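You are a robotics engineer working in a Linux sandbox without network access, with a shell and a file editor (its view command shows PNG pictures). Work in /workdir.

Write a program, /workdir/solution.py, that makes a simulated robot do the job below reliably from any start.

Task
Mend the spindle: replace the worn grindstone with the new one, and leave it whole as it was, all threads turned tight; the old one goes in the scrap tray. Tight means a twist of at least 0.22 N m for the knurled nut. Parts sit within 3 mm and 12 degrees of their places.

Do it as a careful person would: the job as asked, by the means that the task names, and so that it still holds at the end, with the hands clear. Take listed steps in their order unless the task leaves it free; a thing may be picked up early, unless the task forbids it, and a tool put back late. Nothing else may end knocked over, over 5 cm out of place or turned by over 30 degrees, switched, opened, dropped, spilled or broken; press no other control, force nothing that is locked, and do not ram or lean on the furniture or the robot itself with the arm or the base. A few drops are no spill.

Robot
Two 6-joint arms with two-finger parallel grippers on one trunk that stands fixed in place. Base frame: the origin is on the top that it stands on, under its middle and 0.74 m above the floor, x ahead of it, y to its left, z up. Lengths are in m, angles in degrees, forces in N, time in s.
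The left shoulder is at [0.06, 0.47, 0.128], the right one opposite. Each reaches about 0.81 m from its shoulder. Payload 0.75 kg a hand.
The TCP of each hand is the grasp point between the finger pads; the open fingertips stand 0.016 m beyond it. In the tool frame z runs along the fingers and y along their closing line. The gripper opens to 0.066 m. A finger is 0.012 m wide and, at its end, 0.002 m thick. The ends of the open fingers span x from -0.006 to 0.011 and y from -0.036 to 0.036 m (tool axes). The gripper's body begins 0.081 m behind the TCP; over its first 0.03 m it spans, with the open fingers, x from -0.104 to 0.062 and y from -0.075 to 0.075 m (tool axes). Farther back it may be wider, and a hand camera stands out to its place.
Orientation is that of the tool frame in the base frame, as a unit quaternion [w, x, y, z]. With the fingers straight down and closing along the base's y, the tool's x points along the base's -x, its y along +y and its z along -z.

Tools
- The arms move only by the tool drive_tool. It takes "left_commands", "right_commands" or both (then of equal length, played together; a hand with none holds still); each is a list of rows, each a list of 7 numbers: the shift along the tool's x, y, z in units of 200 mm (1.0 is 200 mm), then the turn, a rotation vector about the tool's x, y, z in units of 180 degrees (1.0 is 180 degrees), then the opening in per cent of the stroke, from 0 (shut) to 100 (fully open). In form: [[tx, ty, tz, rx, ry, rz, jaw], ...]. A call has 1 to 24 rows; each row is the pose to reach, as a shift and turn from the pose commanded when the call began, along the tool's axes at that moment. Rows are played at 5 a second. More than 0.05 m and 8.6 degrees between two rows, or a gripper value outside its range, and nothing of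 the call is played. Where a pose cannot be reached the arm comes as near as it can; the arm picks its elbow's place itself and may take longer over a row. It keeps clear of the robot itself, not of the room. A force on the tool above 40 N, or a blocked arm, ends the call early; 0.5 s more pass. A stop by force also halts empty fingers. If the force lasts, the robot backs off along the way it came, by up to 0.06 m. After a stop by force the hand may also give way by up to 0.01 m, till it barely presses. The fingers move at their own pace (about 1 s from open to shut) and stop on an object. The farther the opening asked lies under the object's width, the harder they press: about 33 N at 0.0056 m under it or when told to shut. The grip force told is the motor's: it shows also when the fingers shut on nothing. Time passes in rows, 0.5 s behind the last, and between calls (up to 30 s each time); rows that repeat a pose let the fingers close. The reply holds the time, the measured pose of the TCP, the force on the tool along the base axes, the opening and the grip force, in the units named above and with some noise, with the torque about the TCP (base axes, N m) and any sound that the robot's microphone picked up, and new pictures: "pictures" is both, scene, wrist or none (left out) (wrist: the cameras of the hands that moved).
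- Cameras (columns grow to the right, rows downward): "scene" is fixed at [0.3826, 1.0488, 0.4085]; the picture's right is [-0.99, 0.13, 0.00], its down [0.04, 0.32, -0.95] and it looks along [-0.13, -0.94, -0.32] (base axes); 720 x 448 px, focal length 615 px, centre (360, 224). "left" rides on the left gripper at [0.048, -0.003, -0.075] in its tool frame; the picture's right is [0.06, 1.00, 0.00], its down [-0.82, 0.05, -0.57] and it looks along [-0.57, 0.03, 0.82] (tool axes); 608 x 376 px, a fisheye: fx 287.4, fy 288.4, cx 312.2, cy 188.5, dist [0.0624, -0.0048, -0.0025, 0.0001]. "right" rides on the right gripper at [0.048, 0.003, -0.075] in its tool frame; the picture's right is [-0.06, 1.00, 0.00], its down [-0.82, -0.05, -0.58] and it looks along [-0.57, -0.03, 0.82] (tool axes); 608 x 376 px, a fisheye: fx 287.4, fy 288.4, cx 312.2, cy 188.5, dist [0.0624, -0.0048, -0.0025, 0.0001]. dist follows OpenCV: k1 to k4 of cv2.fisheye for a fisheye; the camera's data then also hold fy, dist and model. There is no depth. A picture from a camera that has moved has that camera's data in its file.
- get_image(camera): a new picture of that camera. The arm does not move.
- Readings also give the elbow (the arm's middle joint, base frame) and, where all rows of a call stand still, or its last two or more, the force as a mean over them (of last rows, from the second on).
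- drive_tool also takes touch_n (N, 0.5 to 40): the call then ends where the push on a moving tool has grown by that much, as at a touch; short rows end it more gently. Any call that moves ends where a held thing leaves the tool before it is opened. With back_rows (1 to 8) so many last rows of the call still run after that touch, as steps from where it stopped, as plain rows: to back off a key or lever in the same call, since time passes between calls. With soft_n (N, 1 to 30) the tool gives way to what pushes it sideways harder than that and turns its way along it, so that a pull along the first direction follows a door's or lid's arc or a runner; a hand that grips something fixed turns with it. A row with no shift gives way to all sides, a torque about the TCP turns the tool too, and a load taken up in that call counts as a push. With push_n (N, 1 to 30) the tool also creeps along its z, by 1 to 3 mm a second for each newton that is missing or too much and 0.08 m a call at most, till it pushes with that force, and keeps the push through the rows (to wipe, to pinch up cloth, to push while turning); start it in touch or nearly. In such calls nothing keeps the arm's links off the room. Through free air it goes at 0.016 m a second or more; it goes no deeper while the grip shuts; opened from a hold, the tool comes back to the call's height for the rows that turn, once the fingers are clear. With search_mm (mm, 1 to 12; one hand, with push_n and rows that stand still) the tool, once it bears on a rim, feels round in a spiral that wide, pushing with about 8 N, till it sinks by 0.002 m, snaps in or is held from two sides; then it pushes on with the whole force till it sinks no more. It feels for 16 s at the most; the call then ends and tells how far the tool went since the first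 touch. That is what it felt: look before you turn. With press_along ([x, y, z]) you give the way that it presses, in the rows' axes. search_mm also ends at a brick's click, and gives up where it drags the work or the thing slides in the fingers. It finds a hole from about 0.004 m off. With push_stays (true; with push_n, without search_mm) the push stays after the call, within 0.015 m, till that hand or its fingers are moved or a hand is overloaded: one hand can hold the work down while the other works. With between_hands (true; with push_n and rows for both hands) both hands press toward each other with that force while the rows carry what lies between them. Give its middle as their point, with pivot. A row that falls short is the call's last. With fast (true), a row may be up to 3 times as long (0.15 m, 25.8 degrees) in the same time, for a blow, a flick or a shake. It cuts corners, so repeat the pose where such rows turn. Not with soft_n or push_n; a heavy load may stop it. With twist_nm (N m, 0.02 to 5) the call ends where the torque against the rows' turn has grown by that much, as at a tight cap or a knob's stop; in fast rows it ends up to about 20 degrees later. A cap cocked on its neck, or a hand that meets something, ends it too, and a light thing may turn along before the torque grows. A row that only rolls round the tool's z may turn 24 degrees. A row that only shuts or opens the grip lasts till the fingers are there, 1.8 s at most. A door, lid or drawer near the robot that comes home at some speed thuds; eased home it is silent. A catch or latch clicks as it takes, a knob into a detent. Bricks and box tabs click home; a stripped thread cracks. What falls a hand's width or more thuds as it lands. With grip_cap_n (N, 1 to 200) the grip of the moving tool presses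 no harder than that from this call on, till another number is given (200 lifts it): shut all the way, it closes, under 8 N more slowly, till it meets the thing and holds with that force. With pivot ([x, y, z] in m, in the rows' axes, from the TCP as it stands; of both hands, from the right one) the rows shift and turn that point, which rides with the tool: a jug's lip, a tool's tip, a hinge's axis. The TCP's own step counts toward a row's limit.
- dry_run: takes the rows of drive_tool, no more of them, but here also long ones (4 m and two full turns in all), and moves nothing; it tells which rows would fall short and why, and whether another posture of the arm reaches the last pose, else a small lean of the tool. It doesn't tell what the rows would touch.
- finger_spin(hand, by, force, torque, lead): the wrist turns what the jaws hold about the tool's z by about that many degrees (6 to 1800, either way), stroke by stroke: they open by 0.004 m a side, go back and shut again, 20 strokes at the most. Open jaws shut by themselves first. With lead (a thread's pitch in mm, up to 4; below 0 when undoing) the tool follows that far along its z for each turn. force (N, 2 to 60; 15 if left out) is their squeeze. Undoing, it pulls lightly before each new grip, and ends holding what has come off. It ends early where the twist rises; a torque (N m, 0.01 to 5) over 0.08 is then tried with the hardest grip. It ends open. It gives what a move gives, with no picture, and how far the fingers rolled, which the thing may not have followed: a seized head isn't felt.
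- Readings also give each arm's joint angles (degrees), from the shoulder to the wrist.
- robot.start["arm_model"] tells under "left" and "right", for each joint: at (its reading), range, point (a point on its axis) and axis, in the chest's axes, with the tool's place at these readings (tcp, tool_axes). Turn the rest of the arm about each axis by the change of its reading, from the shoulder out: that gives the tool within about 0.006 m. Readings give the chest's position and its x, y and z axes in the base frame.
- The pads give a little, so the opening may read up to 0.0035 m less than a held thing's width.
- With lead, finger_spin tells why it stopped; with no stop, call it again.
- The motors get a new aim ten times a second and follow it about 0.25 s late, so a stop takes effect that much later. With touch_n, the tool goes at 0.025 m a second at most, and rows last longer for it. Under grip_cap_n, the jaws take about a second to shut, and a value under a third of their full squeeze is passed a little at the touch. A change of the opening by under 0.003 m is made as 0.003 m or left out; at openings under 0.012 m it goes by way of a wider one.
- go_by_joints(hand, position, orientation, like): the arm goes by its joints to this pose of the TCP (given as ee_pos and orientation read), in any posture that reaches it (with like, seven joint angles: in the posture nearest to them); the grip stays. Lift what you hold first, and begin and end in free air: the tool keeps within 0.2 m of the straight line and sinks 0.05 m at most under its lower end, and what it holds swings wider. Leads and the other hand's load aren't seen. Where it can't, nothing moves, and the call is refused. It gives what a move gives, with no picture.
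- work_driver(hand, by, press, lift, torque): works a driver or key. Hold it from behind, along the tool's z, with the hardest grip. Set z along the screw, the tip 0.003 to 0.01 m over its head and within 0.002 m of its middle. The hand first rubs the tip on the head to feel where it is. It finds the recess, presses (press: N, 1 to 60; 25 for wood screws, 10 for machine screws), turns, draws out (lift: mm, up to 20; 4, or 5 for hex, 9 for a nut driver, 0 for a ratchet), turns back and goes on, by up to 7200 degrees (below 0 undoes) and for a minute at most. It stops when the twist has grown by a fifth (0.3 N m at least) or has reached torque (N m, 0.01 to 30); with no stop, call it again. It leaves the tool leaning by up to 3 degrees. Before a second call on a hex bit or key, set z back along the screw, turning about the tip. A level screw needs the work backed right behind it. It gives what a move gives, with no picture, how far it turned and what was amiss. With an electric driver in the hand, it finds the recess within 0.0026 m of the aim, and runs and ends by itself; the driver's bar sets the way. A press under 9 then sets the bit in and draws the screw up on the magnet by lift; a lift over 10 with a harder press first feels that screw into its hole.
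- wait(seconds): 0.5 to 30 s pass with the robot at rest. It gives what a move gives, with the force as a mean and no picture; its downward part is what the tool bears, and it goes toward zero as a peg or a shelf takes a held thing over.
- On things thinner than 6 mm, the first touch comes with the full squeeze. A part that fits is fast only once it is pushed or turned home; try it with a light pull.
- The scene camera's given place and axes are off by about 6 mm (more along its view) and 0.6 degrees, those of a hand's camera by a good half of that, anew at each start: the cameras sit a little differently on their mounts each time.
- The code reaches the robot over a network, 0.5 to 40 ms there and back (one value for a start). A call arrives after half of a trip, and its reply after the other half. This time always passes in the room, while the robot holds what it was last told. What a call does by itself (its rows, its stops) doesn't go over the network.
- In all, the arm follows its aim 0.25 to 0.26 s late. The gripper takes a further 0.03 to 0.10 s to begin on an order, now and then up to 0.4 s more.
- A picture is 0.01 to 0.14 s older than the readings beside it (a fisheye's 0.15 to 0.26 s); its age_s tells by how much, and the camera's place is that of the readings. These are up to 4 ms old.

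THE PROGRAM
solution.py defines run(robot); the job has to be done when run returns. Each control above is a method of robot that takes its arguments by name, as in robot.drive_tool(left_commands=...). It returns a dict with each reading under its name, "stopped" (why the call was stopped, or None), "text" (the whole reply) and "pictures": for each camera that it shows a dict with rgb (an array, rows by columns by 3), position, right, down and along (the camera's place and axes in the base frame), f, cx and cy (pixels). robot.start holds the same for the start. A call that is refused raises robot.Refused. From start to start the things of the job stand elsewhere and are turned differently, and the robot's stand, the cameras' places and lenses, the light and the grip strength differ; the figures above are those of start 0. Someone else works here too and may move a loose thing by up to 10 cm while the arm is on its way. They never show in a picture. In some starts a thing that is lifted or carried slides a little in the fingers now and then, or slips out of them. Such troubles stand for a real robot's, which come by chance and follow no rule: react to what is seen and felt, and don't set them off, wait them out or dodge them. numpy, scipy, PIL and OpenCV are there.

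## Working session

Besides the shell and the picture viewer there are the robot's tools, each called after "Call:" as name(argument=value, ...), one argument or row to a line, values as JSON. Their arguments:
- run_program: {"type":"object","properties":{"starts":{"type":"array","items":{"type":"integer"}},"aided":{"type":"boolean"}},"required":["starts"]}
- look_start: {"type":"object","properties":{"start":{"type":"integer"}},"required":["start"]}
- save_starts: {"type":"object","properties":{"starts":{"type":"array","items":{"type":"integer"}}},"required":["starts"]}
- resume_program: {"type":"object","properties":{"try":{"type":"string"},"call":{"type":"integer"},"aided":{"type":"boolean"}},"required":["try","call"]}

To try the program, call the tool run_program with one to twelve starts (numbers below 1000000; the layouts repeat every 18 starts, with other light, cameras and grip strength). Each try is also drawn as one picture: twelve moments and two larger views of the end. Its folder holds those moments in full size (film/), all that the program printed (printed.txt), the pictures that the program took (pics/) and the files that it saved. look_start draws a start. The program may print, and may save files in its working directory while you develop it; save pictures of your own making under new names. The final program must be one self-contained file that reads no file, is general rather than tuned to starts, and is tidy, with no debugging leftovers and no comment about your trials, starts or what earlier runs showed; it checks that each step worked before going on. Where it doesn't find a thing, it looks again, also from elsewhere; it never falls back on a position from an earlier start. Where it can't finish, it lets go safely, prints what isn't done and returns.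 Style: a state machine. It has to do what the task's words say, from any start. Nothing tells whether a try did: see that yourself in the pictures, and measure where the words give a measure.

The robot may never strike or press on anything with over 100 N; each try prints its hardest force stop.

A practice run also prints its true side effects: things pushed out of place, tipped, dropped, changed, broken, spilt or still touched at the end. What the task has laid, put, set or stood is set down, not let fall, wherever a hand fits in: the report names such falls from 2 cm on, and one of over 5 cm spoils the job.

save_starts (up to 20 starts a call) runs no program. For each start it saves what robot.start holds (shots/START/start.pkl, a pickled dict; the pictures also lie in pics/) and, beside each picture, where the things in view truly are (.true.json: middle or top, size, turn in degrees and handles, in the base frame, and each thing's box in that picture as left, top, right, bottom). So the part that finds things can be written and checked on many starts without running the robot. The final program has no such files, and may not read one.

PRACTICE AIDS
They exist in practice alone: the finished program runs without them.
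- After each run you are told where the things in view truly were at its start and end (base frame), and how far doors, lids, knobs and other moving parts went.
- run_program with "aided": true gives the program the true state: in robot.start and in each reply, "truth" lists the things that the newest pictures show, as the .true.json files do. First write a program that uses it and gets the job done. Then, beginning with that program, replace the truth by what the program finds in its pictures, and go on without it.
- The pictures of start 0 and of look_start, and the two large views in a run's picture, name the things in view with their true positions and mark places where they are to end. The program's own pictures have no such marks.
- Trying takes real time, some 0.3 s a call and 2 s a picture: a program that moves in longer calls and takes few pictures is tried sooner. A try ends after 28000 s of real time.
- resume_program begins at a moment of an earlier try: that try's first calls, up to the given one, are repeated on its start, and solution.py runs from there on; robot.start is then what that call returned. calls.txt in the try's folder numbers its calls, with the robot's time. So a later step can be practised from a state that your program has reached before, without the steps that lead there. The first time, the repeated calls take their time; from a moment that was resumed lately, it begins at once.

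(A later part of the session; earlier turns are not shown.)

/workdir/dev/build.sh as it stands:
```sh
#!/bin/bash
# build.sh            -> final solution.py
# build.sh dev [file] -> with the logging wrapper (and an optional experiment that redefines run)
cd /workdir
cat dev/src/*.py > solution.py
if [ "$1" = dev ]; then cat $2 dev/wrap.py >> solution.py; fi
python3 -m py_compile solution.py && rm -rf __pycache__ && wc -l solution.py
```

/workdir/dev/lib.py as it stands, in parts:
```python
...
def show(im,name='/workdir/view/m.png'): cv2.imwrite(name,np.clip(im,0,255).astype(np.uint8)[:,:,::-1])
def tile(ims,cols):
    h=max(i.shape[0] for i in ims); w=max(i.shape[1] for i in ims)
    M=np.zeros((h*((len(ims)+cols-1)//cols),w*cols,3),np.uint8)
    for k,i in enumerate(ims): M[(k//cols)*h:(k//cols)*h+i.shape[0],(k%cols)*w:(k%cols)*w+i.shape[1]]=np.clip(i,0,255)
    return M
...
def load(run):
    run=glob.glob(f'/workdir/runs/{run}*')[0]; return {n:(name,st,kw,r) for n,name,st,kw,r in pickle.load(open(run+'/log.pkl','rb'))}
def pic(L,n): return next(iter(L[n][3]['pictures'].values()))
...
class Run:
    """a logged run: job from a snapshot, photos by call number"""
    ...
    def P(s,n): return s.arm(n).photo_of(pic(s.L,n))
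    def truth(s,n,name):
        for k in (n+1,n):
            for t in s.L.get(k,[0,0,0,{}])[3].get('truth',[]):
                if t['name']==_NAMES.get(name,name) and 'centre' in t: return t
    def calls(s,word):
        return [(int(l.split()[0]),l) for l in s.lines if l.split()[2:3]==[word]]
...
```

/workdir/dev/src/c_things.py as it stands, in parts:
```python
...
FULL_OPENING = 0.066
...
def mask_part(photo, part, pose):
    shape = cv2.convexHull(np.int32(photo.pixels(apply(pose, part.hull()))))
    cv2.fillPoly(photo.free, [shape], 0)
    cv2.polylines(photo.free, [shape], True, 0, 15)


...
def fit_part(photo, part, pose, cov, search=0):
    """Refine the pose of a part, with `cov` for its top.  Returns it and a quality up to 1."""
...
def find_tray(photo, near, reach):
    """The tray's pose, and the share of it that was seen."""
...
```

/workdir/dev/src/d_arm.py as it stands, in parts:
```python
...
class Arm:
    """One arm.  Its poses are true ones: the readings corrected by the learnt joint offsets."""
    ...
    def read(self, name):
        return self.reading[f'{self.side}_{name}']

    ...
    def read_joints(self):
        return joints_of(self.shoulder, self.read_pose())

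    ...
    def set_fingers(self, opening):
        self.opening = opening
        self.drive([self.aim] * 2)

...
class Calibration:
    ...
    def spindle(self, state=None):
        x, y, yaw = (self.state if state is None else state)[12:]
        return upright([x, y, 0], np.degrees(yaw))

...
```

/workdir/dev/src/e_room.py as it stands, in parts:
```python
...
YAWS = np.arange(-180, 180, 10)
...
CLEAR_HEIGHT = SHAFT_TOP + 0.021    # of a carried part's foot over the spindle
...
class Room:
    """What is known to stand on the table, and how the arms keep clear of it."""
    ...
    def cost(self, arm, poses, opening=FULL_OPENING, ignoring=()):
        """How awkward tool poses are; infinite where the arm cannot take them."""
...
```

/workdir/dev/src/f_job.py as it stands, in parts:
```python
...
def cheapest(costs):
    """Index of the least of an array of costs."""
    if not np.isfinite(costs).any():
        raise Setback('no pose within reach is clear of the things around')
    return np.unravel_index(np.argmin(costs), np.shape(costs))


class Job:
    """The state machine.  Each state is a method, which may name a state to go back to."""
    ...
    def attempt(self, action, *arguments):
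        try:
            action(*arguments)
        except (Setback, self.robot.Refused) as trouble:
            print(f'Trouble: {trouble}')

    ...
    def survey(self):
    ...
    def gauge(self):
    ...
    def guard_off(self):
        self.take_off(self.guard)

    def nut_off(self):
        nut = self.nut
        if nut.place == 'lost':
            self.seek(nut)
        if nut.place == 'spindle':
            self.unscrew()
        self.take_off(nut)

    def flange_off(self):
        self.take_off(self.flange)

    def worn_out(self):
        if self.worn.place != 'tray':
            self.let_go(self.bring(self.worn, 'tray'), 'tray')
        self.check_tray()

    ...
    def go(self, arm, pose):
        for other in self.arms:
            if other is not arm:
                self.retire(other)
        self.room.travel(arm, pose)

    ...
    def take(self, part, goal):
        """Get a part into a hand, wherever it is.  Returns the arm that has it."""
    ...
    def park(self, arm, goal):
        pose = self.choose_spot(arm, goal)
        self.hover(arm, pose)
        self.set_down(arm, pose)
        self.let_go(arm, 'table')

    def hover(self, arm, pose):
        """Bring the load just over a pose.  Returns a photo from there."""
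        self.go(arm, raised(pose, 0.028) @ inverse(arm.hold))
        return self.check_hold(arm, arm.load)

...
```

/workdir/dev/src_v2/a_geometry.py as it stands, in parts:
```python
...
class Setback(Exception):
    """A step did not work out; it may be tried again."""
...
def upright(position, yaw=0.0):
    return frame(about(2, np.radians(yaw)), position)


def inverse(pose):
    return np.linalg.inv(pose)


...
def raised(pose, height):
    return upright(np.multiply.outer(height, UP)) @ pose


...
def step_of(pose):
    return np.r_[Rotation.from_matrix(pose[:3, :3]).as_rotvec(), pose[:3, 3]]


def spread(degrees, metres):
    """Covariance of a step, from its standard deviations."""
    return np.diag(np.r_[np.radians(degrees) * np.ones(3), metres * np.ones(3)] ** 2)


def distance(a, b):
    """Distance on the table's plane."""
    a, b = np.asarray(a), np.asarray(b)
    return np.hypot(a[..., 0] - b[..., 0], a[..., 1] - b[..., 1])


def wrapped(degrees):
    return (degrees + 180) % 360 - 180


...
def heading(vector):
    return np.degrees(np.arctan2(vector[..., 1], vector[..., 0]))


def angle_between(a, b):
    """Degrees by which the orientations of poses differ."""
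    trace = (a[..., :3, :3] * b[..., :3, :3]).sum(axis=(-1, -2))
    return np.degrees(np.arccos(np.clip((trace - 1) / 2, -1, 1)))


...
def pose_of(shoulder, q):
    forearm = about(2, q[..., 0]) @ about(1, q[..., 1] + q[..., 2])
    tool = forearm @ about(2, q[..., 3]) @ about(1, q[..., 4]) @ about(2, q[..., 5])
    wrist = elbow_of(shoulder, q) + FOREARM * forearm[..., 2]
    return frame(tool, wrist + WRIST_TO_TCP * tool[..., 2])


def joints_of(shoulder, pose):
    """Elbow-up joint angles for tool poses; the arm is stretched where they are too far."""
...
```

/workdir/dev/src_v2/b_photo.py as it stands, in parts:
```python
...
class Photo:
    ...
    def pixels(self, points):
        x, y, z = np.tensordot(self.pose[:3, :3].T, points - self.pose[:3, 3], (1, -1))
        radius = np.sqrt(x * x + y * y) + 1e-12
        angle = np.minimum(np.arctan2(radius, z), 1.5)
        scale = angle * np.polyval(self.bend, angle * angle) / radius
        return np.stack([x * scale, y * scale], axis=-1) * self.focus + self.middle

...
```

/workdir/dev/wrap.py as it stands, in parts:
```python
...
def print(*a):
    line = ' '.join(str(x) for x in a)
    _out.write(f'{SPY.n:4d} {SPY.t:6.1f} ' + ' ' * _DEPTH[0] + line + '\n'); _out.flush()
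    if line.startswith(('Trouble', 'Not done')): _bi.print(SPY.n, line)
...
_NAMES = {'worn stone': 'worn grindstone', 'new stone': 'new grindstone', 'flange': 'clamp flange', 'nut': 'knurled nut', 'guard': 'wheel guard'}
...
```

```bash
cd /workdir; python3 dev/slips.py 032 | cut -c1-260; python3 dev/scan.py 032 | grep -v "Trouble\|left the tool" | cut -c1-200; grep -h feel_for runs/032*/out.txt; grep -v fit_part runs/032_start68/out.txt | awk '$1>=362' | cut -c1-200 | head -24
```

```text
032_start40 190 knurled nut ['travel', 'go', 'hover'] rows 21 row 18 from [157. 111. 152.] to [292. 261.  55.] heard None [((281, 221, 7), 0)]
032_start64 231 worn grindstone ['travel', 'go', 'look_at'] rows 10 row 9  from [248. 174. 148.] to [337. 295. 218.] heard thud [((340, 272, 13), 0)]
032_start64 339 clamp flange ['travel', 'go', 'fit_on'] rows 19 row 5  from [299.  57.  43.] to [294.  69.  75.] heard None [((292, 66, 7), 0)]
032_start68 261 new grindstone ['travel', 'go', 'hover'] rows 24 row 24 from [112. -71.  46.] to [176.  55. 115.] heard thud [((172, 63, 13), 0)]
032_start68 366 knurled nut ['travel', 'go', 'fit_on'] rows 16 row 8  from [338. 281.  44.] to [302. 234. 142.] heard None [((267, 251, 22), 169)]
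032_start23
  slide_on ['289', '343', '385', '511'] park 4 turns 16 looks 7
032_start31
  309 t=438 SLIDE? new grindstone [-1.7 -1.   4.5] tilt 1->2 z 0.025 in ['travel', 'go', 'hover', 'park']
  384 t=515 MOVED clamp flange [301.  42.   7.]->[355.  16.   7.] tilt 0 (last seen 383) in ['travel', 'go', 'take_hold', 'take']
  slide_on ['350', '402', '451', '613'] park 4 turns 25 looks 8
032_start40
  ! 192  316.9  seek nut
  slide_on ['312', '354', '386', '527'] park 4 turns 29 looks 8
032_start54
  slide_on ['259', '306', '337', '458'] park 3 turns 16 looks 7
032_start57
  329 t=470 SLIDE? new grindstone [ 6.8 -8.5  5.5] tilt 1->1 z 0.133 in ['travel', 'go', 'fit_on', 'bring']
  371 t=510 SLIDE? clamp flange [ 9.5 -4.9  2.9] tilt 1->2 z 0.137 in ['travel', 'go', 'fit_on', 'bring']
  523 t=764 SLIDE? knurled nut [ -4.4 -13.6   4.3] tilt 0->0 z 0.1 in ['move', 'roll_nut', 'turn_nut', 'nut_down']
  slide_on ['330', '373', '411', '582'] park 4 turns 31 looks 7
032_start60
  373 t=489 MOVED clamp flange [108. 239.   7.]->[165. 254.   7.] tilt 0 (last seen 371) in ['steer', 'settle', 'take_hold', 'take']
  374 t=490 MOVED clamp flange [165. 254.   7.]->[197. 262.   7.] tilt 0 (last seen 373) in ['steer', 'settle', 'take_hold', 'take']
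  ! 382  495.2    seek flange
  slide_on ['343', '401', '439', '596'] park 4 turns 33 looks 8
032_start61
  244 t=315 MOVED new grindstone [112.  27.  13.]->[74. 61. 13.] tilt 0 (last seen 242) in ['travel', 'go', 'take_hold', 'take']
  ! 252  320.0    seek new stone
  slide_on ['308', '349', '383', '499'] park 4 turns 16 looks 9
032_start64
  ! 233  308.7    seek worn stone
  ! 341  417.2  seek flange
  slide_on ['302', '359', '391', '499'] park 3 turns 15 looks 10
032_start65
  222 t=295 SLIDE? worn grindstone [-0.2 -1.2  5.3] tilt 1->7 z 0.191 in ['travel', 'go', 'look_at', 'lay_in_tray']
  slide_on ['291', '335', '367', '495'] park 4 turns 16 looks 9
032_start68
  ! 263  333.5  seek new stone
  ! 368  436.4  seek nut
  slide_on ['285', '323'] park 4 turns 8 looks 7
032_start70
  slide_on ['294', '348', '404', '528'] park 4 turns 16 looks 7
032_start71
  slide_on ['304', '343', '387', '519'] park 4 turns 16 looks 7
 362  428.3     lower left (342.5,280.2,20.9) y30/l-0 5 = False miss (-0.3,0.3,-1.1) F [0.7, -1.1, 2.0]
 364  429.5     check_hold left nut = . hold (2.8,0.4,17.5) w 0.0325 tip 0.0 err(5.5,4.0,2.2) tilt 0 yaw -129.0
 364  429.5    = True w 0.0325 hold (2.8,0.4,17.5)
 365  431.0   = left 
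 365  431.0   fit_on left
 366  433.7     ** stopped: stopped in row 8 (left hand): the held thing left the tool; the commanded pose is now the measured one heard: None
 366  433.7 Trouble while trying to start the nut on its thread: the left arm did not get there: stopped in row 8 (left hand): the held thing left the tool; the commanded pose is now the measured one
 366  433.7 recover 
 368  436.4 nut_on 
 368  436.4  seek nut
 368  436.4   look_at None (304.6,232.7,0.0)
 369  437.9    travel . left (320.0,251.0,182.8) y50/l20 = None miss (-0.0,1.5,-3.2)
 370  437.9   = . 
 370  437.9   spot . nut (304.6,232.7,0.0) 0.2 = True (271.2,254.0,7.9) err(4.2,3.0,-3.1) tilt 169 yaw -163.0
 370  437.9  bring nut spindle
 370  437.9   take nut spindle
 370  437.9 Trouble while trying to start the nut on its thread: no pose within reach is clear of the things around
 370  437.9 recover 
 370  437.9 nut_on 
 370  437.9  bring nut spindle
 370  437.9   take nut spindle
 370  437.9 Trouble while trying to start the nut on its thread: no pose within reach is clear of the things around
 370  437.9 recover 
 370  437.9 nut_on 
```

```bash
cd /workdir; python3 - <<'EOF'
exec(open('/workdir/dev/lib.py').read())
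R=Run('032_start68')
im=pic(R.L,370)['rgb']; ph=R.P(370); u=ph.pixels(np.array([[.271,.254,.02]]))[0].astype(int)
crop=cv2.resize(im[u[1]-47:u[1]+47,u[0]-76:u[0]+76],None,fx=4,fy=4,interpolation=cv2.INTER_CUBIC)
ims=[im,crop]
print([t for t in R.L[370][3]['truth'] if 'nut' in t['name']])
n=[k for k,l in R.calls('shows_tray')][0]
ims+= [pic(R.L,n)['rgb'],pic(R.L,364)['rgb']]
show(tile(ims,2))
for r in sorted(glob.glob('/workdir/runs/032*')):
    R=Run(r.split('/')[-1],'worn_out'); n=[k for k,l in R.calls('shows_tray')][0]; ph=R.P(n); w=R.job.worn; t=R.truth(n,'worn stone'); tr=R.truth(n,'scrap tray')
    pose=upright(np.r_[t['centre'][:2],t['foot_top_z'][0]]); w.place='hand'; pose,q=fit_part(ph,w,pose,spread(.1,.004),search=20); mask_part(ph,w,pose)
    T,share=find_tray(ph,R.job.room.tray[:2,3],0.15)
    print(R.name,'share %.2f'%share,'rel to stone',(T[:2,3]-pose[:2,3]-(np.array(tr['centre'][:2])-t['centre'][:2]))*1e3,'yaw',wrapped(2*(heading(T[:3,0])-tr['yaw']))/2,'survey err',(R.job.room.tray[:2,3]-pose[:2,3]-(np.array(tr['centre'][:2])-t['centre'][:2]))*1e3)
EOF
```

```text
[{'name': 'knurled nut', 'centre': [0.267, 0.251, 0.022], 'size': [0.034, 0.034, 0.014], 'yaw': -163.0, 'tilt': 169, 'foot_top_z': [0.011, 0.034]}]
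032_start23 share 0.37 rel to stone [-17.5702   5.7062] yaw -3.0 survey err [-11.5702  -0.2938]
032_start31 share 0.36 rel to stone [-5.0407 -5.5716] yaw 3.0 survey err [-5.0407 -2.5716]
032_start40 share 0.34 rel to stone [-2.1627  3.9041] yaw 0.0 survey err [-2.1627 -2.0959]
032_start54 share 0.39 rel to stone [ 8.353  -0.1547] yaw 3.0 survey err [ 5.353  -0.1547]
032_start57 share 0.33 rel to stone [-1.0491 -5.2559] yaw 0.0 survey err [-7.0491 -8.2559]
032_start60 share 0.35 rel to stone [-6.2819 -3.9181] yaw 6.000000000000014 survey err [-15.2819  -3.9181]
032_start61 share 0.37 rel to stone [-1.3315  1.8093] yaw -3.0 survey err [1.6685 1.8093]
032_start64 share 0.40 rel to stone [-4.2502  5.628 ] yaw -3.0 survey err [-1.2502  2.628 ]
032_start65 share 0.43 rel to stone [-5.6846  2.6344] yaw -3.0 survey err [ 3.3154 11.6344]
032_start68 share 0.37 rel to stone [-0.6362  2.043 ] yaw 3.0 survey err [-0.6362  2.043 ]
032_start70 share 0.30 rel to stone [-2.6407  2.8554] yaw 3.0 survey err [-2.6407  2.8554]
032_start71 share 0.36 rel to stone [ 5.2101 -1.2244] yaw -1.0 survey err [8.2101 4.7756]
```

View /workdir/view/m.png

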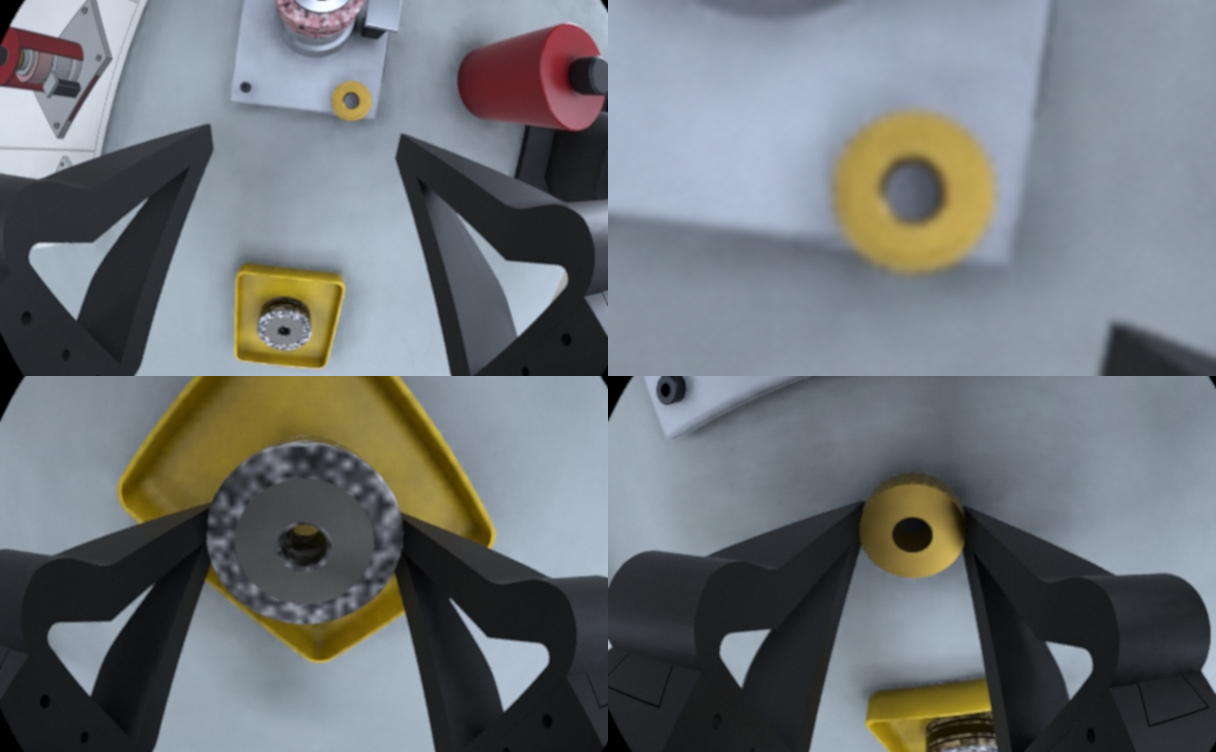

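```bash
cd /workdir
cat > dev/x3.py <<'EOF'


def run(robot):
    j = Job(robot); j.survey(); j.gauge(); room = j.room
    rng = np.random.default_rng(int(robot.start['left_ee_pos'][0] * 1e4) + int(robot.start['right_ee_pos'][1] * -1e4))
    plain = Arm.drive; armed = [False]; where = [None]
    def drive(arm, aims, **o):
        if armed[0] and arm.load and len(aims) > 5:
            poses = pose_of(arm.shoulder, np.asarray(aims)); z = (poses @ arm.hold)[:, 2, 3]
            ks = np.nonzero(z[:-2] > 0.055)[0]
            if len(ks):
                k = rng.choice(ks); armed[0] = False; where[0] = (poses[k] @ arm.hold)[:3, 3]
                if k > 8: plain(arm, aims[:k - 6]); poses = poses[k - 6:]; k = 6
                poses = poses[:k + 3]; base = inverse(pose_of(arm.shoulder, arm.aim))
                steps = np.array([step_of(base @ p) for p in poses])
                jaw = np.where(np.arange(len(steps)) >= k, min(100, 100 * (arm.load.width + 0.004) / FULL_OPENING), 0)
                arm.reading = robot.drive_tool(**{arm.side + '_commands': np.c_[steps[:, 3:] / .2, steps[:, :3] / np.pi, jaw].tolist()})
                arm.aim = joints_of(arm.shoulder, poses[-1]) if not arm.reading['stopped'] else arm.read_joints()
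                raise Setback('dropped')
        return plain(arm, aims, **o)
    Arm.drive = drive
    def outcome(part):
        for arm in j.arms:
            if arm.load: arm.load = None; arm.set_fingers(FULL_OPENING)
        SPY.truth.pop(_NAMES[part.name], None)
        robot.wait(seconds=3); robot.get_image(camera='scene'); robot.wait(seconds=.5)
        if _NAMES[part.name] not in SPY.truth:
            j.attempt(j.look_at, None, where[0] * [1, 1, 0]); robot.wait(seconds=.5)
        t = SPY.truth.get(_NAMES[part.name])
        _bi.print('DROP', part.name, 'from r %.0f z %.0f' % (1e3 * distance(where[0], room.spindle[:3, 3]), 1e3 * where[0][2]), '->', t and ('tilt', t['tilt'], 'z', t['foot_top_z'][0], 'r %.0f' % (1e3 * distance(t['centre'], room.spindle[:3, 3])), 'went %.0f' % (1e3 * distance(t['centre'], where[0]))))
        if t: part.foot = np.r_[t['centre'][:2], t['foot_top_z'][0]]
        part.place = 'table' if t else 'lost'
        if t and distance(part.foot, room.spindle[:3, 3]) < .005: part.place = 'spindle'
        return t and t['tilt'] < 4 and (part.foot[2] < .003 or part.place == 'spindle')
    j.guard_off(); j.nut_off(); j.flange_off(); j.worn_out()
    for part in (j.new, j.flange, j.nut, j.guard):
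        for k in range(4):
            try:
                arm = j.take(part, 'spindle'); hover = raised(room.spindle, CLEAR_HEIGHT)
                if arm is not j.worker: j.park(arm, 'spindle'); continue
                tools = upright(hover[:3, 3], YAWS) @ inverse(arm.hold); tool = tools[cheapest(room.cost(arm, tools, part.width) + angle_between(tools, arm.pose()) / 100)]
                armed[0] = k % 2 == 0
                j.go(arm, tool); armed[0] = True; j.park(arm, 'spindle'); armed[0] = False
            except Setback as e:
                if 'dropped' not in str(e): _bi.print('other', part.name, str(e)[:60]); j.attempt(j.recover); armed[0] = False; continue
                if not outcome(part): break
        if part is j.new and part.place == 'table' and k == 3: j.attempt(j.new_in)
    for arm in j.arms: j.attempt(j.retire, arm)
EOF
dev/build.sh dev dev/x3.py
```

```text
1904 solution.py
```

Call:
run_program(
  starts=[72,73,74,77,79,80,82,84,85,88,89,76],
  aided=true,
)

```text
start 72: the program ran to its end; ended at 464 s after 386 calls; force stops 0; side effects: none; picture: runs/033_start72/film.png
truly, at the start (base frame, m): new grindstone middle [0.165, 0.057, 0.013], turned 56.0 degrees; clamp flange middle [0.247, 0.177, 0.093], turned -135.0 degrees; wheel guard middle [0.248, 0.177, 0.08], turned -135.0 degrees; worn grindstone middle [0.247, 0.177, 0.074], turned -135.0 degrees; scrap tray top [0.453, 0.396, 0.004], turned -135.0 degrees; scrap tray middle [0.453, 0.396, 0.011], turned -135.0 degrees; leaflet middle [0.398, 0.029, 0.133], turned -136.0 degrees
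truly, at the end (base frame, m): new grindstone middle [0.308, 0.268, 0.019], turned 22.0 degrees; clamp flange middle [0.204, 0.287, 0.007], turned 99.0 degrees; knurled nut middle [0.287, 0.224, 0.019], turned -134.0 degrees; wheel guard middle [0.108, 0.092, 0.037], turned 20.0 degrees; worn grindstone middle [0.454, 0.398, 0.017], turned -95.0 degrees; scrap tray top [0.453, 0.396, 0.004], turned -135.0 degrees; scrap tray middle [0.453, 0.396, 0.011], turned -135.0 degrees
DROP new stone from r 115 z 102 -> ('tilt', 0, 'z', 0.0, 'r 148', 'went 33')
DROP new stone from r 17 z 139 -> ('tilt', 163, 'z', -0.003, 'r 92', 'went 75')
DROP flange from r 131 z 60 -> ('tilt', 0, 'z', 0.0, 'r 150', 'went 20')
DROP flange from r 88 z 90 -> ('tilt', 180, 'z', 0.012, 'r 70', 'went 59')
DROP nut from r 48 z 129 -> ('tilt', 0, 'z', 0.012, 'r 56', 'went 9')
DROP guard from r 4 z 135 -> ('tilt', 90, 'z', -0.01, 'r 170', 'went 167')
calls 386 t 464.2 real 732 from 12:35:47 cpu 45

start 73: the program ran to its end; ended at 542 s after 441 calls; force stops 0; side effects: none; picture: runs/033_start73/film.png
truly, at the start (base frame, m): new grindstone middle [0.23, 0.049, 0.013], turned -135.0 degrees; clamp flange middle [0.177, 0.177, 0.093], turned -135.0 degrees; knurled nut middle [0.177, 0.177, 0.107], turned -135.0 degrees; wheel guard middle [0.177, 0.177, 0.08], turned -135.0 degrees; worn grindstone middle [0.177, 0.177, 0.074], turned -135.0 degrees; scrap tray top [0.382, 0.396, 0.004], turned -135.0 degrees; scrap tray middle [0.382, 0.396, 0.011], turned -135.0 degrees; leaflet middle [0.289, -0.129, 0.133], turned -140.0 degrees
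truly, at the end (base frame, m): new grindstone middle [0.286, 0.166, 0.02], turned -120.0 degrees; clamp flange middle [0.199, 0.119, 0.019], turned -138.0 degrees; knurled nut middle [0.204, 0.233, 0.019], turned -53.0 degrees; wheel guard middle [0.339, 0.091, 0.037], turned -147.0 degrees; worn grindstone middle [0.381, 0.396, 0.017], turned -75.0 degrees; scrap tray top [0.382, 0.396, 0.004], turned -135.0 degrees; scrap tray middle [0.382, 0.396, 0.011], turned -135.0 degrees; leaflet middle [0.302, -0.15, 0.133], turned -146.0 degrees
DROP new stone from r 109 z 60 -> ('tilt', 0, 'z', 0.0, 'r 114', 'went 6')
DROP new stone from r 258 z 142 -> ('tilt', 0, 'z', 0.0, 'r 250', 'went 8')
DROP new stone from r 91 z 153 -> ('tilt', 90, 'z', -0.007, 'r 129', 'went 44')
DROP flange from r 100 z 85 -> ('tilt', 0, 'z', 0.0, 'r 103', 'went 10')
DROP flange from r 107 z 55 -> ('tilt', 0, 'z', 0.0, 'r 99', 'went 9')
DROP flange from r 101 z 60 -> ('tilt', 0, 'z', 0.0, 'r 97', 'went 4')
DROP flange from r 80 z 93 -> ('tilt', 0, 'z', 0.012, 'r 61', 'went 18')
DROP nut from r 51 z 121 -> ('tilt', 0, 'z', 0.012, 'r 61', 'went 10')
DROP guard from r 78 z 129 -> ('tilt', 90, 'z', -0.01, 'r 181', 'went 110')
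calls 441 t 542.2 real 785 from 12:35:47 cpu 46

start 74: the program ran to its end; ended at 480 s after 389 calls; force stops 0; side effects: none; picture: runs/033_start74/film.png
truly, at the start (base frame, m): new grindstone middle [0.192, 0.027, 0.013], turned 18.0 degrees; clamp flange middle [0.247, 0.177, 0.093], turned -135.0 degrees; wheel guard middle [0.248, 0.177, 0.08], turned -135.0 degrees; worn grindstone middle [0.247, 0.177, 0.074], turned -135.0 degrees; scrap tray top [0.453, 0.396, 0.004], turned -135.0 degrees; scrap tray middle [0.453, 0.396, 0.011], turned -135.0 degrees; leaflet middle [0.527, 0.04, 0.133], turned -146.0 degrees
truly, at the end (base frame, m): new grindstone middle [0.213, 0.068, 0.02], turned 15.0 degrees; clamp flange middle [0.308, 0.162, 0.019], turned -54.0 degrees; knurled nut middle [0.309, 0.206, 0.019], turned -139.0 degrees; wheel guard middle [-0.107, 0.193, 0.037], turned -33.0 degrees; worn grindstone middle [0.454, 0.399, 0.017], turned -85.0 degrees; scrap tray top [0.453, 0.396, 0.004], turned -135.0 degrees; scrap tray middle [0.453, 0.396, 0.011], turned -135.0 degrees
DROP new stone from r 93 z 104 -> ('tilt', 17, 'z', -0.003, 'r 116', 'went 24')
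DROP flange from r 62 z 132 -> ('tilt', 0, 'z', 0.012, 'r 66', 'went 4')
DROP nut from r 79 z 75 -> ('tilt', 0, 'z', 0.0, 'r 106', 'went 28')
DROP nut from r 55 z 107 -> ('tilt', 0, 'z', 0.012, 'r 71', 'went 21')
other guard the left arm did not get there: stopped in row 4 (left hand)
DROP guard from r 111 z 92 -> ('tilt', 90, 'z', -0.01, 'r 350', 'went 262')
calls 389 t 480.1 real 736 from 12:35:47 cpu 44

start 77: the program ran to its end; ended at 471 s after 387 calls; force stops 0; side effects: wh nut on the floor; picture: runs/033_start77/film.png
truly, at the start (base frame, m): new grindstone middle [0.115, 0.082, 0.013], turned 161.0 degrees; clamp flange middle [0.247, 0.177, 0.093], turned -135.0 degrees; wheel guard middle [0.248, 0.177, 0.08], turned -135.0 degrees; worn grindstone middle [0.247, 0.177, 0.074], turned -135.0 degrees; scrap tray top [0.453, 0.396, 0.004], turned -135.0 degrees; scrap tray middle [0.453, 0.396, 0.011], turned -135.0 degrees
truly, at the end (base frame, m): new grindstone middle [0.253, 0.114, 0.027], turned 125.0 degrees; clamp flange middle [0.309, 0.152, 0.019], turned 179.0 degrees; knurled nut middle [-0.103, -1.04, -0.723], turned -87.0 degrees; wheel guard middle [0.251, 0.357, 0.031], turned -173.0 degrees; worn grindstone middle [0.454, 0.395, 0.017], turned -95.0 degrees; scrap tray top [0.454, 0.396, 0.004], turned -135.0 degrees; scrap tray middle [0.454, 0.396, 0.011], turned -135.0 degrees
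DROP new stone from r 119 z 95 -> ('tilt', 0, 'z', 0.0, 'r 117', 'went 8')
DROP new stone from r 76 z 118 -> ('tilt', 5, 'z', 0.011, 'r 64', 'went 12')
DROP flange from r 93 z 90 -> ('tilt', 0, 'z', 0.0, 'r 92', 'went 8')
DROP flange from r 86 z 96 -> ('tilt', 0, 'z', 0.012, 'r 72', 'went 15')
DROP nut from r 24 z 134 -> ('tilt', 90, 'z', -0.747, 'r 1944', 'went 1949')
DROP guard from r 102 z 90 -> ('tilt', 80, 'z', -0.018, 'r 180', 'went 83')
calls 387 t 471.3 real 723 from 12:36:21 cpu 49

start 79: the program ran to its end; ended at 449 s after 355 calls; force stops 0; side effects: none; picture: runs/033_start79/film.png
truly, at the start (base frame, m): new grindstone middle [0.112, 0.027, 0.013], turned -164.0 degrees; clamp flange middle [0.247, 0.177, 0.093], turned -135.0 degrees; knurled nut middle [0.247, 0.177, 0.107], turned -135.0 degrees; wheel guard middle [0.248, 0.177, 0.08], turned -135.0 degrees; worn grindstone middle [0.247, 0.177, 0.074], turned -135.0 degrees; scrap tray top [0.453, 0.396, 0.004], turned -135.0 degrees; scrap tray middle [0.453, 0.396, 0.011], turned -135.0 degrees; leaflet middle [0.377, 0.01, 0.133], turned -139.0 degrees
truly, at the end (base frame, m): new grindstone middle [0.402, 0.299, 0.029], turned -120.0 degrees; clamp flange middle [0.326, 0.144, 0.014], turned -83.0 degrees; knurled nut middle [0.407, 0.192, 0.007], turned 106.0 degrees; wheel guard middle [0.205, 0.333, 0.031], turned -138.0 degrees; worn grindstone middle [0.458, 0.403, 0.017], turned -83.0 degrees; scrap tray top [0.457, 0.404, 0.004], turned -132.0 degrees; scrap tray middle [0.457, 0.404, 0.011], turned -132.0 degrees
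DROP new stone from r 123 z 96 -> ('tilt', 0, 'z', 0.0, 'r 158', 'went 35')
DROP new stone from r 66 z 114 -> ('tilt', 0, 'z', 0.0, 'r 123', 'went 57')
DROP new stone from r 17 z 138 -> ('tilt', 90, 'z', -0.012, 'r 189', 'went 172')
DROP flange from r 77 z 102 -> ('tilt', 22, 'z', -0.003, 'r 81', 'went 43')
DROP nut from r 72 z 83 -> ('tilt', 180, 'z', 0.0, 'r 153', 'went 86')
DROP guard from r 115 z 74 -> ('tilt', 80, 'z', -0.018, 'r 159', 'went 54')
calls 355 t 448.8 real 673 from 12:36:19 cpu 42

start 80: the program ran to its end; ended at 646 s after 531 calls; force stops 0; side effects: none; picture: runs/033_start80/film.png
truly, at the start (base frame, m): new grindstone middle [0.092, 0.074, 0.013], turned -5.0 degrees; clamp flange middle [0.247, 0.177, 0.093], turned -135.0 degrees; knurled nut middle [0.247, 0.177, 0.107], turned -135.0 degrees; wheel guard middle [0.248, 0.177, 0.08], turned -135.0 degrees; worn grindstone middle [0.247, 0.177, 0.074], turned -135.0 degrees; scrap tray top [0.453, 0.396, 0.004], turned -135.0 degrees; scrap tray middle [0.453, 0.396, 0.011], turned -135.0 degrees
truly, at the end (base frame, m): new grindstone middle [0.248, 0.177, 0.074], turned 130.0 degrees; clamp flange middle [0.367, 0.154, 0.015], turned -131.0 degrees; knurled nut middle [0.09, 0.129, 0.007], turned 26.0 degrees; wheel guard middle [0.205, 0.347, 0.031], turned -155.0 degrees; worn grindstone middle [0.462, 0.409, 0.017], turned -88.0 degrees; scrap tray top [0.462, 0.407, 0.004], turned -137.0 degrees; scrap tray middle [0.462, 0.407, 0.011], turned -137.0 degrees
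DROP new stone from r 140 z 91 -> ('tilt', 0, 'z', 0.0, 'r 174', 'went 34')
DROP new stone from r 48 z 128 -> ('tilt', 0, 'z', 0.0, 'r 196', 'went 148')
DROP new stone from r 138 z 80 -> ('tilt', 0, 'z', 0.0, 'r 139', 'went 3')
DROP new stone from r 109 z 98 -> ('tilt', 0, 'z', 0.0, 'r 105', 'went 14')
DROP flange from r 256 z 110 -> ('tilt', 0, 'z', 0.0, 'r 252', 'went 4')
DROP flange from r 149 z 153 -> ('tilt', 0, 'z', 0.0, 'r 133', 'went 17')
DROP flange from r 102 z 80 -> ('tilt', 0, 'z', 0.0, 'r 123', 'went 21')
DROP flange from r 115 z 157 -> ('tilt', 125, 'z', -0.009, 'r 121', 'went 25')
DROP nut from r 91 z 80 -> ('tilt', 0, 'z', 0.0, 'r 102', 'went 11')
DROP nut from r 26 z 132 -> ('tilt', 180, 'z', 0.0, 'r 166', 'went 192')
DROP guard from r 116 z 87 -> ('tilt', 80, 'z', -0.018, 'r 174', 'went 87')
calls 531 t 646.3 real 950 from 12:35:45 cpu 55

start 82: the program ran to its end; ended at 445 s after 356 calls; force stops 0; side effects: none; picture: runs/033_start82/film.png
truly, at the start (base frame, m): new grindstone middle [0.133, 0.004, 0.013], turned 78.0 degrees; clamp flange middle [0.247, 0.177, 0.093], turned -135.0 degrees; knurled nut middle [0.247, 0.177, 0.107], turned -135.0 degrees; wheel guard middle [0.248, 0.177, 0.08], turned -135.0 degrees; worn grindstone middle [0.247, 0.177, 0.074], turned -135.0 degrees; scrap tray top [0.453, 0.396, 0.004], turned -135.0 degrees; scrap tray middle [0.453, 0.396, 0.011], turned -135.0 degrees
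truly, at the end (base frame, m): new grindstone middle [0.173, 0.125, 0.022], turned 82.0 degrees; clamp flange middle [0.342, 0.05, 0.007], turned -97.0 degrees; knurled nut middle [0.335, 0.127, 0.007], turned 166.0 degrees; wheel guard middle [0.394, 0.073, 0.04], turned -15.0 degrees; worn grindstone middle [0.454, 0.399, 0.017], turned -85.0 degrees; scrap tray top [0.453, 0.396, 0.004], turned -135.0 degrees; scrap tray middle [0.453, 0.396, 0.011], turned -135.0 degrees
DROP new stone from r 74 z 128 -> ('tilt', 21, 'z', -0.004, 'r 93', 'went 51')
DROP flange from r 120 z 67 -> ('tilt', 0, 'z', 0.0, 'r 105', 'went 16')
DROP flange from r 79 z 64 -> ('tilt', 180, 'z', 0.0, 'r 166', 'went 90')
DROP nut from r 62 z 104 -> ('tilt', 180, 'z', 0.0, 'r 102', 'went 40')
DROP guard from r 15 z 132 -> ('tilt', 93, 'z', -0.004, 'r 181', 'went 184')
calls 356 t 444.8 real 671 from 12:36:24 cpu 45

start 84: the program ran to its end; ended at 452 s after 351 calls; force stops 0; side effects: none; picture: runs/033_start84/film.png
truly, at the start (base frame, m): new grindstone middle [0.115, 0.068, 0.013], turned -106.0 degrees; clamp flange middle [0.247, 0.177, 0.093], turned -135.0 degrees; wheel guard middle [0.248, 0.177, 0.08], turned -135.0 degrees; worn grindstone middle [0.247, 0.177, 0.074], turned -135.0 degrees; scrap tray top [0.453, 0.396, 0.004], turned -135.0 degrees; scrap tray middle [0.453, 0.396, 0.011], turned -135.0 degrees; leaflet middle [0.46, 0.069, 0.133], turned -116.0 degrees
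truly, at the end (base frame, m): new grindstone middle [0.311, 0.249, 0.02], turned -68.0 degrees; clamp flange middle [0.307, 0.131, 0.014], turned -80.0 degrees; knurled nut middle [0.209, 0.039, 0.007], turned -172.0 degrees; wheel guard middle [0.213, 0.386, 0.031], turned -165.0 degrees; worn grindstone middle [0.454, 0.397, 0.017], turned -35.0 degrees; scrap tray top [0.453, 0.396, 0.004], turned -135.0 degrees; scrap tray middle [0.453, 0.396, 0.011], turned -135.0 degrees; leaflet middle [0.46, 0.069, 0.133], turned -116.0 degrees
DROP new stone from r 100 z 97 -> ('tilt', 0, 'z', 0.0, 'r 152', 'went 54')
DROP new stone from r 78 z 108 -> ('tilt', 17, 'z', -0.002, 'r 92', 'went 13')
DROP flange from r 39 z 135 -> ('tilt', 144, 'z', -0.008, 'r 76', 'went 71')
DROP nut from r 84 z 81 -> ('tilt', 180, 'z', 0.0, 'r 147', 'went 65')
DROP guard from r 103 z 58 -> ('tilt', 80, 'z', -0.018, 'r 209', 'went 112')
calls 351 t 451.5 real 721 from 12:35:18 cpu 44

start 85: the program ran to its end; ended at 747 s after 518 calls; force stops 0; side effects: none; picture: runs/033_start85/film.png
truly, at the start (base frame, m): new grindstone middle [0.198, 0.14, 0.013], turned 20.0 degrees; clamp flange middle [0.177, -0.035, 0.093], turned 135.0 degrees; knurled nut middle [0.177, -0.035, 0.107], turned 135.0 degrees; wheel guard middle [0.177, -0.036, 0.08], turned 135.0 degrees; worn grindstone middle [0.177, -0.035, 0.074], turned 135.0 degrees; scrap tray top [0.396, -0.24, 0.004], turned 135.0 degrees; scrap tray middle [0.396, -0.24, 0.011], turned 135.0 degrees
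truly, at the end (base frame, m): new grindstone middle [0.361, -0.065, 0.019], turned 80.0 degrees; clamp flange middle [0.305, -0.056, 0.017], turned -31.0 degrees; knurled nut middle [0.323, -0.039, 0.007], turned 143.0 degrees; wheel guard middle [0.252, -0.144, 0.031], turned 133.0 degrees; worn grindstone middle [0.399, -0.241, 0.017], turned -165.0 degrees; scrap tray top [0.396, -0.24, 0.004], turned 135.0 degrees; scrap tray middle [0.396, -0.24, 0.011], turned 135.0 degrees
DROP new stone from r 206 z 71 -> ('tilt', 16, 'z', -0.003, 'r 187', 'went 19')
DROP flange from r 216 z 75 -> ('tilt', 0, 'z', 0.0, 'r 230', 'went 15')
DROP flange from r 161 z 70 -> ('tilt', 34, 'z', -0.003, 'r 133', 'went 30')
other nut no pose within reach is clear of the things around
other nut no pose within reach is clear of the things around
other nut no pose within reach is clear of the things around
other nut no pose within reach is clear of the things around
other guard the right arm did not get there: stopped in row 5 (right han
other guard the guard is not to be seen
other guard the guard is not to be seen
other guard the guard is not to be seen
calls 518 t 746.5 real 1148 from 12:35:18 cpu 99

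start 88: the program ran to its end; ended at 475 s after 383 calls; force stops 0; side effects: none; picture: runs/033_start88/film.png
truly, at the start (base frame, m): new grindstone middle [0.069, 0.082, 0.013], turned 17.0 degrees; clamp flange middle [0.247, 0.177, 0.093], turned -135.0 degrees; knurled nut middle [0.247, 0.177, 0.107], turned -135.0 degrees; wheel guard middle [0.248, 0.177, 0.08], turned -135.0 degrees; worn grindstone middle [0.247, 0.177, 0.074], turned -135.0 degrees; scrap tray top [0.453, 0.396, 0.004], turned -135.0 degrees; scrap tray middle [0.453, 0.396, 0.011], turned -135.0 degrees; leaflet middle [0.453, 0.085, 0.133], turned -128.0 degrees
truly, at the end (base frame, m): new grindstone middle [0.135, 0.075, 0.013], turned -104.0 degrees; clamp flange middle [0.17, 0.209, 0.014], turned -173.0 degrees; knurled nut middle [0.427, 0.277, 0.007], turned -80.0 degrees; wheel guard middle [0.379, 0.188, 0.039], turned -29.0 degrees; worn grindstone middle [0.457, 0.399, 0.017], turned -65.0 degrees; scrap tray top [0.453, 0.396, 0.004], turned -135.0 degrees; scrap tray middle [0.453, 0.396, 0.011], turned -135.0 degrees; leaflet middle [0.459, 0.079, 0.133], turned -130.0 degrees
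DROP new stone from r 81 z 135 -> ('tilt', 180, 'z', 0.0, 'r 157', 'went 76')
DROP flange from r 78 z 104 -> ('tilt', 24, 'z', -0.003, 'r 87', 'went 9')
DROP nut from r 106 z 68 -> ('tilt', 0, 'z', 0.0, 'r 126', 'went 20')
DROP nut from r 31 z 136 -> ('tilt', 0, 'z', 0.0, 'r 145', 'went 115')
DROP nut from r 81 z 88 -> ('tilt', 180, 'z', 0.0, 'r 198', 'went 127')
DROP guard from r 17 z 137 -> ('tilt', 92, 'z', -0.008, 'r 128', 'went 138')
calls 383 t 474.8 real 750 from 12:35:19 cpu 46

start 89: the program ran to its end; ended at 231 s after 158 calls; force stops 0; side effects: none; picture: runs/033_start89/film.png
truly, at the start (base frame, m): new grindstone middle [0.073, 0.101, 0.013], turned -167.0 degrees; clamp flange middle [0.248, -0.106, 0.093], turned 135.0 degrees; wheel guard middle [0.247, -0.106, 0.08], turned 135.0 degrees; worn grindstone middle [0.248, -0.106, 0.074], turned 135.0 degrees; scrap tray top [0.481, -0.301, 0.004], turned 127.0 degrees; scrap tray middle [0.481, -0.301, 0.011], turned 127.0 degrees; leaflet middle [0.174, -0.282, 0.133], turned 149.0 degrees
truly, at the end (base frame, m): new grindstone middle [0.073, 0.101, 0.013], turned -167.0 degrees; clamp flange middle [0.248, -0.106, 0.093], turned 135.0 degrees; knurled nut middle [0.242, -0.107, 0.113], turned -143.0 degrees; wheel guard middle [0.427, -0.488, 0.068], turned 135.0 degrees; worn grindstone middle [0.248, -0.106, 0.074], turned 135.0 degrees; scrap tray top [0.481, -0.301, 0.004], turned 127.0 degrees; leaflet middle [0.174, -0.282, 0.133], turned 149.0 degrees; scrap tray middle [0.481, -0.301, 0.011], turned 127.0 degrees
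.follow(path, **options)
           ~~~~~~~~~~~^^^^^^^^^^^^^^^^^
  File "solution.py", line 768, in follow
    return self.drive(np.r_[rows, np.tile(rows[-1], (rest, 1))], **options)
           ~~~~~~~~~~^^^^^^^^^^^^^^^^^^^^^^^^^^^^^^^^^^^^^^^^^^^^^^^^^^^^^^
  File "solution.py", line 1769, in drive
    return plain(arm, aims, **o)
  File "solution.py", line 746, in drive
    raise Setback(f'the {self.side} arm did not get there: {stop}')
<run_path>.Setback: the right arm did not get there: stopped in row 3 (right hand): the held thing left the tool; the commanded pose is now the measured one

calls 158 t 231.3 real 393 from 12:36:23 cpu 36

start 76: the program ran to its end; ended at 601 s after 453 calls; force stops 0; side effects: none; picture: runs/033_start76/film.png
truly, at the start (base frame, m): new grindstone middle [0.169, 0.275, 0.013], turned -93.0 degrees; clamp flange middle [0.15, 0.1, 0.093], turned 90.0 degrees; knurled nut middle [0.15, 0.1, 0.107], turned 90.0 degrees; wheel guard middle [0.15, 0.1, 0.08], turned 90.0 degrees; worn grindstone middle [0.15, 0.1, 0.074], turned 90.0 degrees; scrap tray top [0.16, -0.2, 0.004], turned 90.0 degrees; scrap tray middle [0.16, -0.2, 0.011], turned 90.0 degrees
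truly, at the end (base frame, m): new grindstone middle [0.184, 0.283, 0.013], turned 118.0 degrees; knurled nut middle [0.224, 0.045, 0.014], turned -60.0 degrees; wheel guard middle [0.289, 0.133, 0.037], turned 113.0 degrees; worn grindstone middle [0.16, -0.199, 0.017], turned -28.0 degrees; scrap tray top [0.16, -0.2, 0.004], turned 90.0 degrees; scrap tray middle [0.16, -0.2, 0.011], turned 90.0 degrees
DROP new stone from r 93 z 99 -> ('tilt', 180, 'z', 0.0, 'r 189', 'went 108')
DROP flange from r 83 z 112 -> ('tilt', 180, 'z', 0.0, 'r 159', 'went 76')
DROP nut from r 145 z 60 -> ('tilt', 0, 'z', 0.0, 'r 133', 'went 17')
DROP nut from r 54 z 131 -> ('tilt', 38, 'z', -0.007, 'r 90', 'went 37')
other guard the left arm did not get there: stopped in row 4 (left hand)
DROP guard from r 101 z 100 -> ('tilt', 90, 'z', -0.017, 'r 143', 'went 43')
calls 453 t 601.0 real 916 from 12:35:18 cpu 49
```

```bash
cd /workdir; python3 dev/slips.py 033 | cut -c1-260; python3 - <<'EOF'
exec(open('/workdir/dev/lib.py').read())
ims=[]
for s in (72,73,79,80,84,88):
    f=sorted(glob.glob(f'/workdir/runs/033_start{s}/film/*'))
    if s==72: print(f)
    L=load(f'033_start{s}')
    n=max(k for k in L if L[k][0]=='get_image' and L[k][2]['camera']=='scene'); im=pic(L,n)['rgb']; ims.append(cv2.resize(im[100:330,170:520],None,fx=1.5,fy=1.5,interpolation=cv2.INTER_CUBIC))
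show(tile(ims,3))
EOF
```

```text
033_start74 357 wheel guard ['follow', 'move', 'take'] rows 4 row 4  from [160. 332. 132.] to [159. 333. 162.] heard None [((161, 342, 68), 0)]
033_start76 426 wheel guard ['follow', 'move', 'take'] rows 4 row 4  from [326. 171. 136.] to [326. 171. 161.] heard None [((325, 165, 68), 0)]
033_start85 413 wheel guard ['follow', 'travel', 'go'] rows 7 row 5  from [ 199. -218.  164.] to [ 204. -160.  187.] heard None [((252, -144, 31), 80)]
033_start89 158 knurled nut ['follow', 'move', 'unscrew'] rows 3 row 3  from [ 247. -120.  136.] to [ 247. -120.  157.] heard None [((242, -107, 113), 38)]
['/workdir/runs/033_start72/film/00_0s.png', '/workdir/runs/033_start72/film/01_44s.png', '/workdir/runs/033_start72/film/02_73s.png', '/workdir/runs/033_start72/film/03_102s.png', '/workdir/runs/033_start72/film/04_128s.png', '/workdir/runs/033_start72/film/05_160s.png', '/workdir/runs/033_start72/film/06_200s.png', '/workdir/runs/033_start72/film/07_249s.png', '/workdir/runs/033_start72/film/08_310s.png', '/workdir/runs/033_start72/film/09_381s.png', '/workdir/runs/033_start72/film/10_426s.png', '/workdir/runs/033_start72/film/11_464s.png']
```

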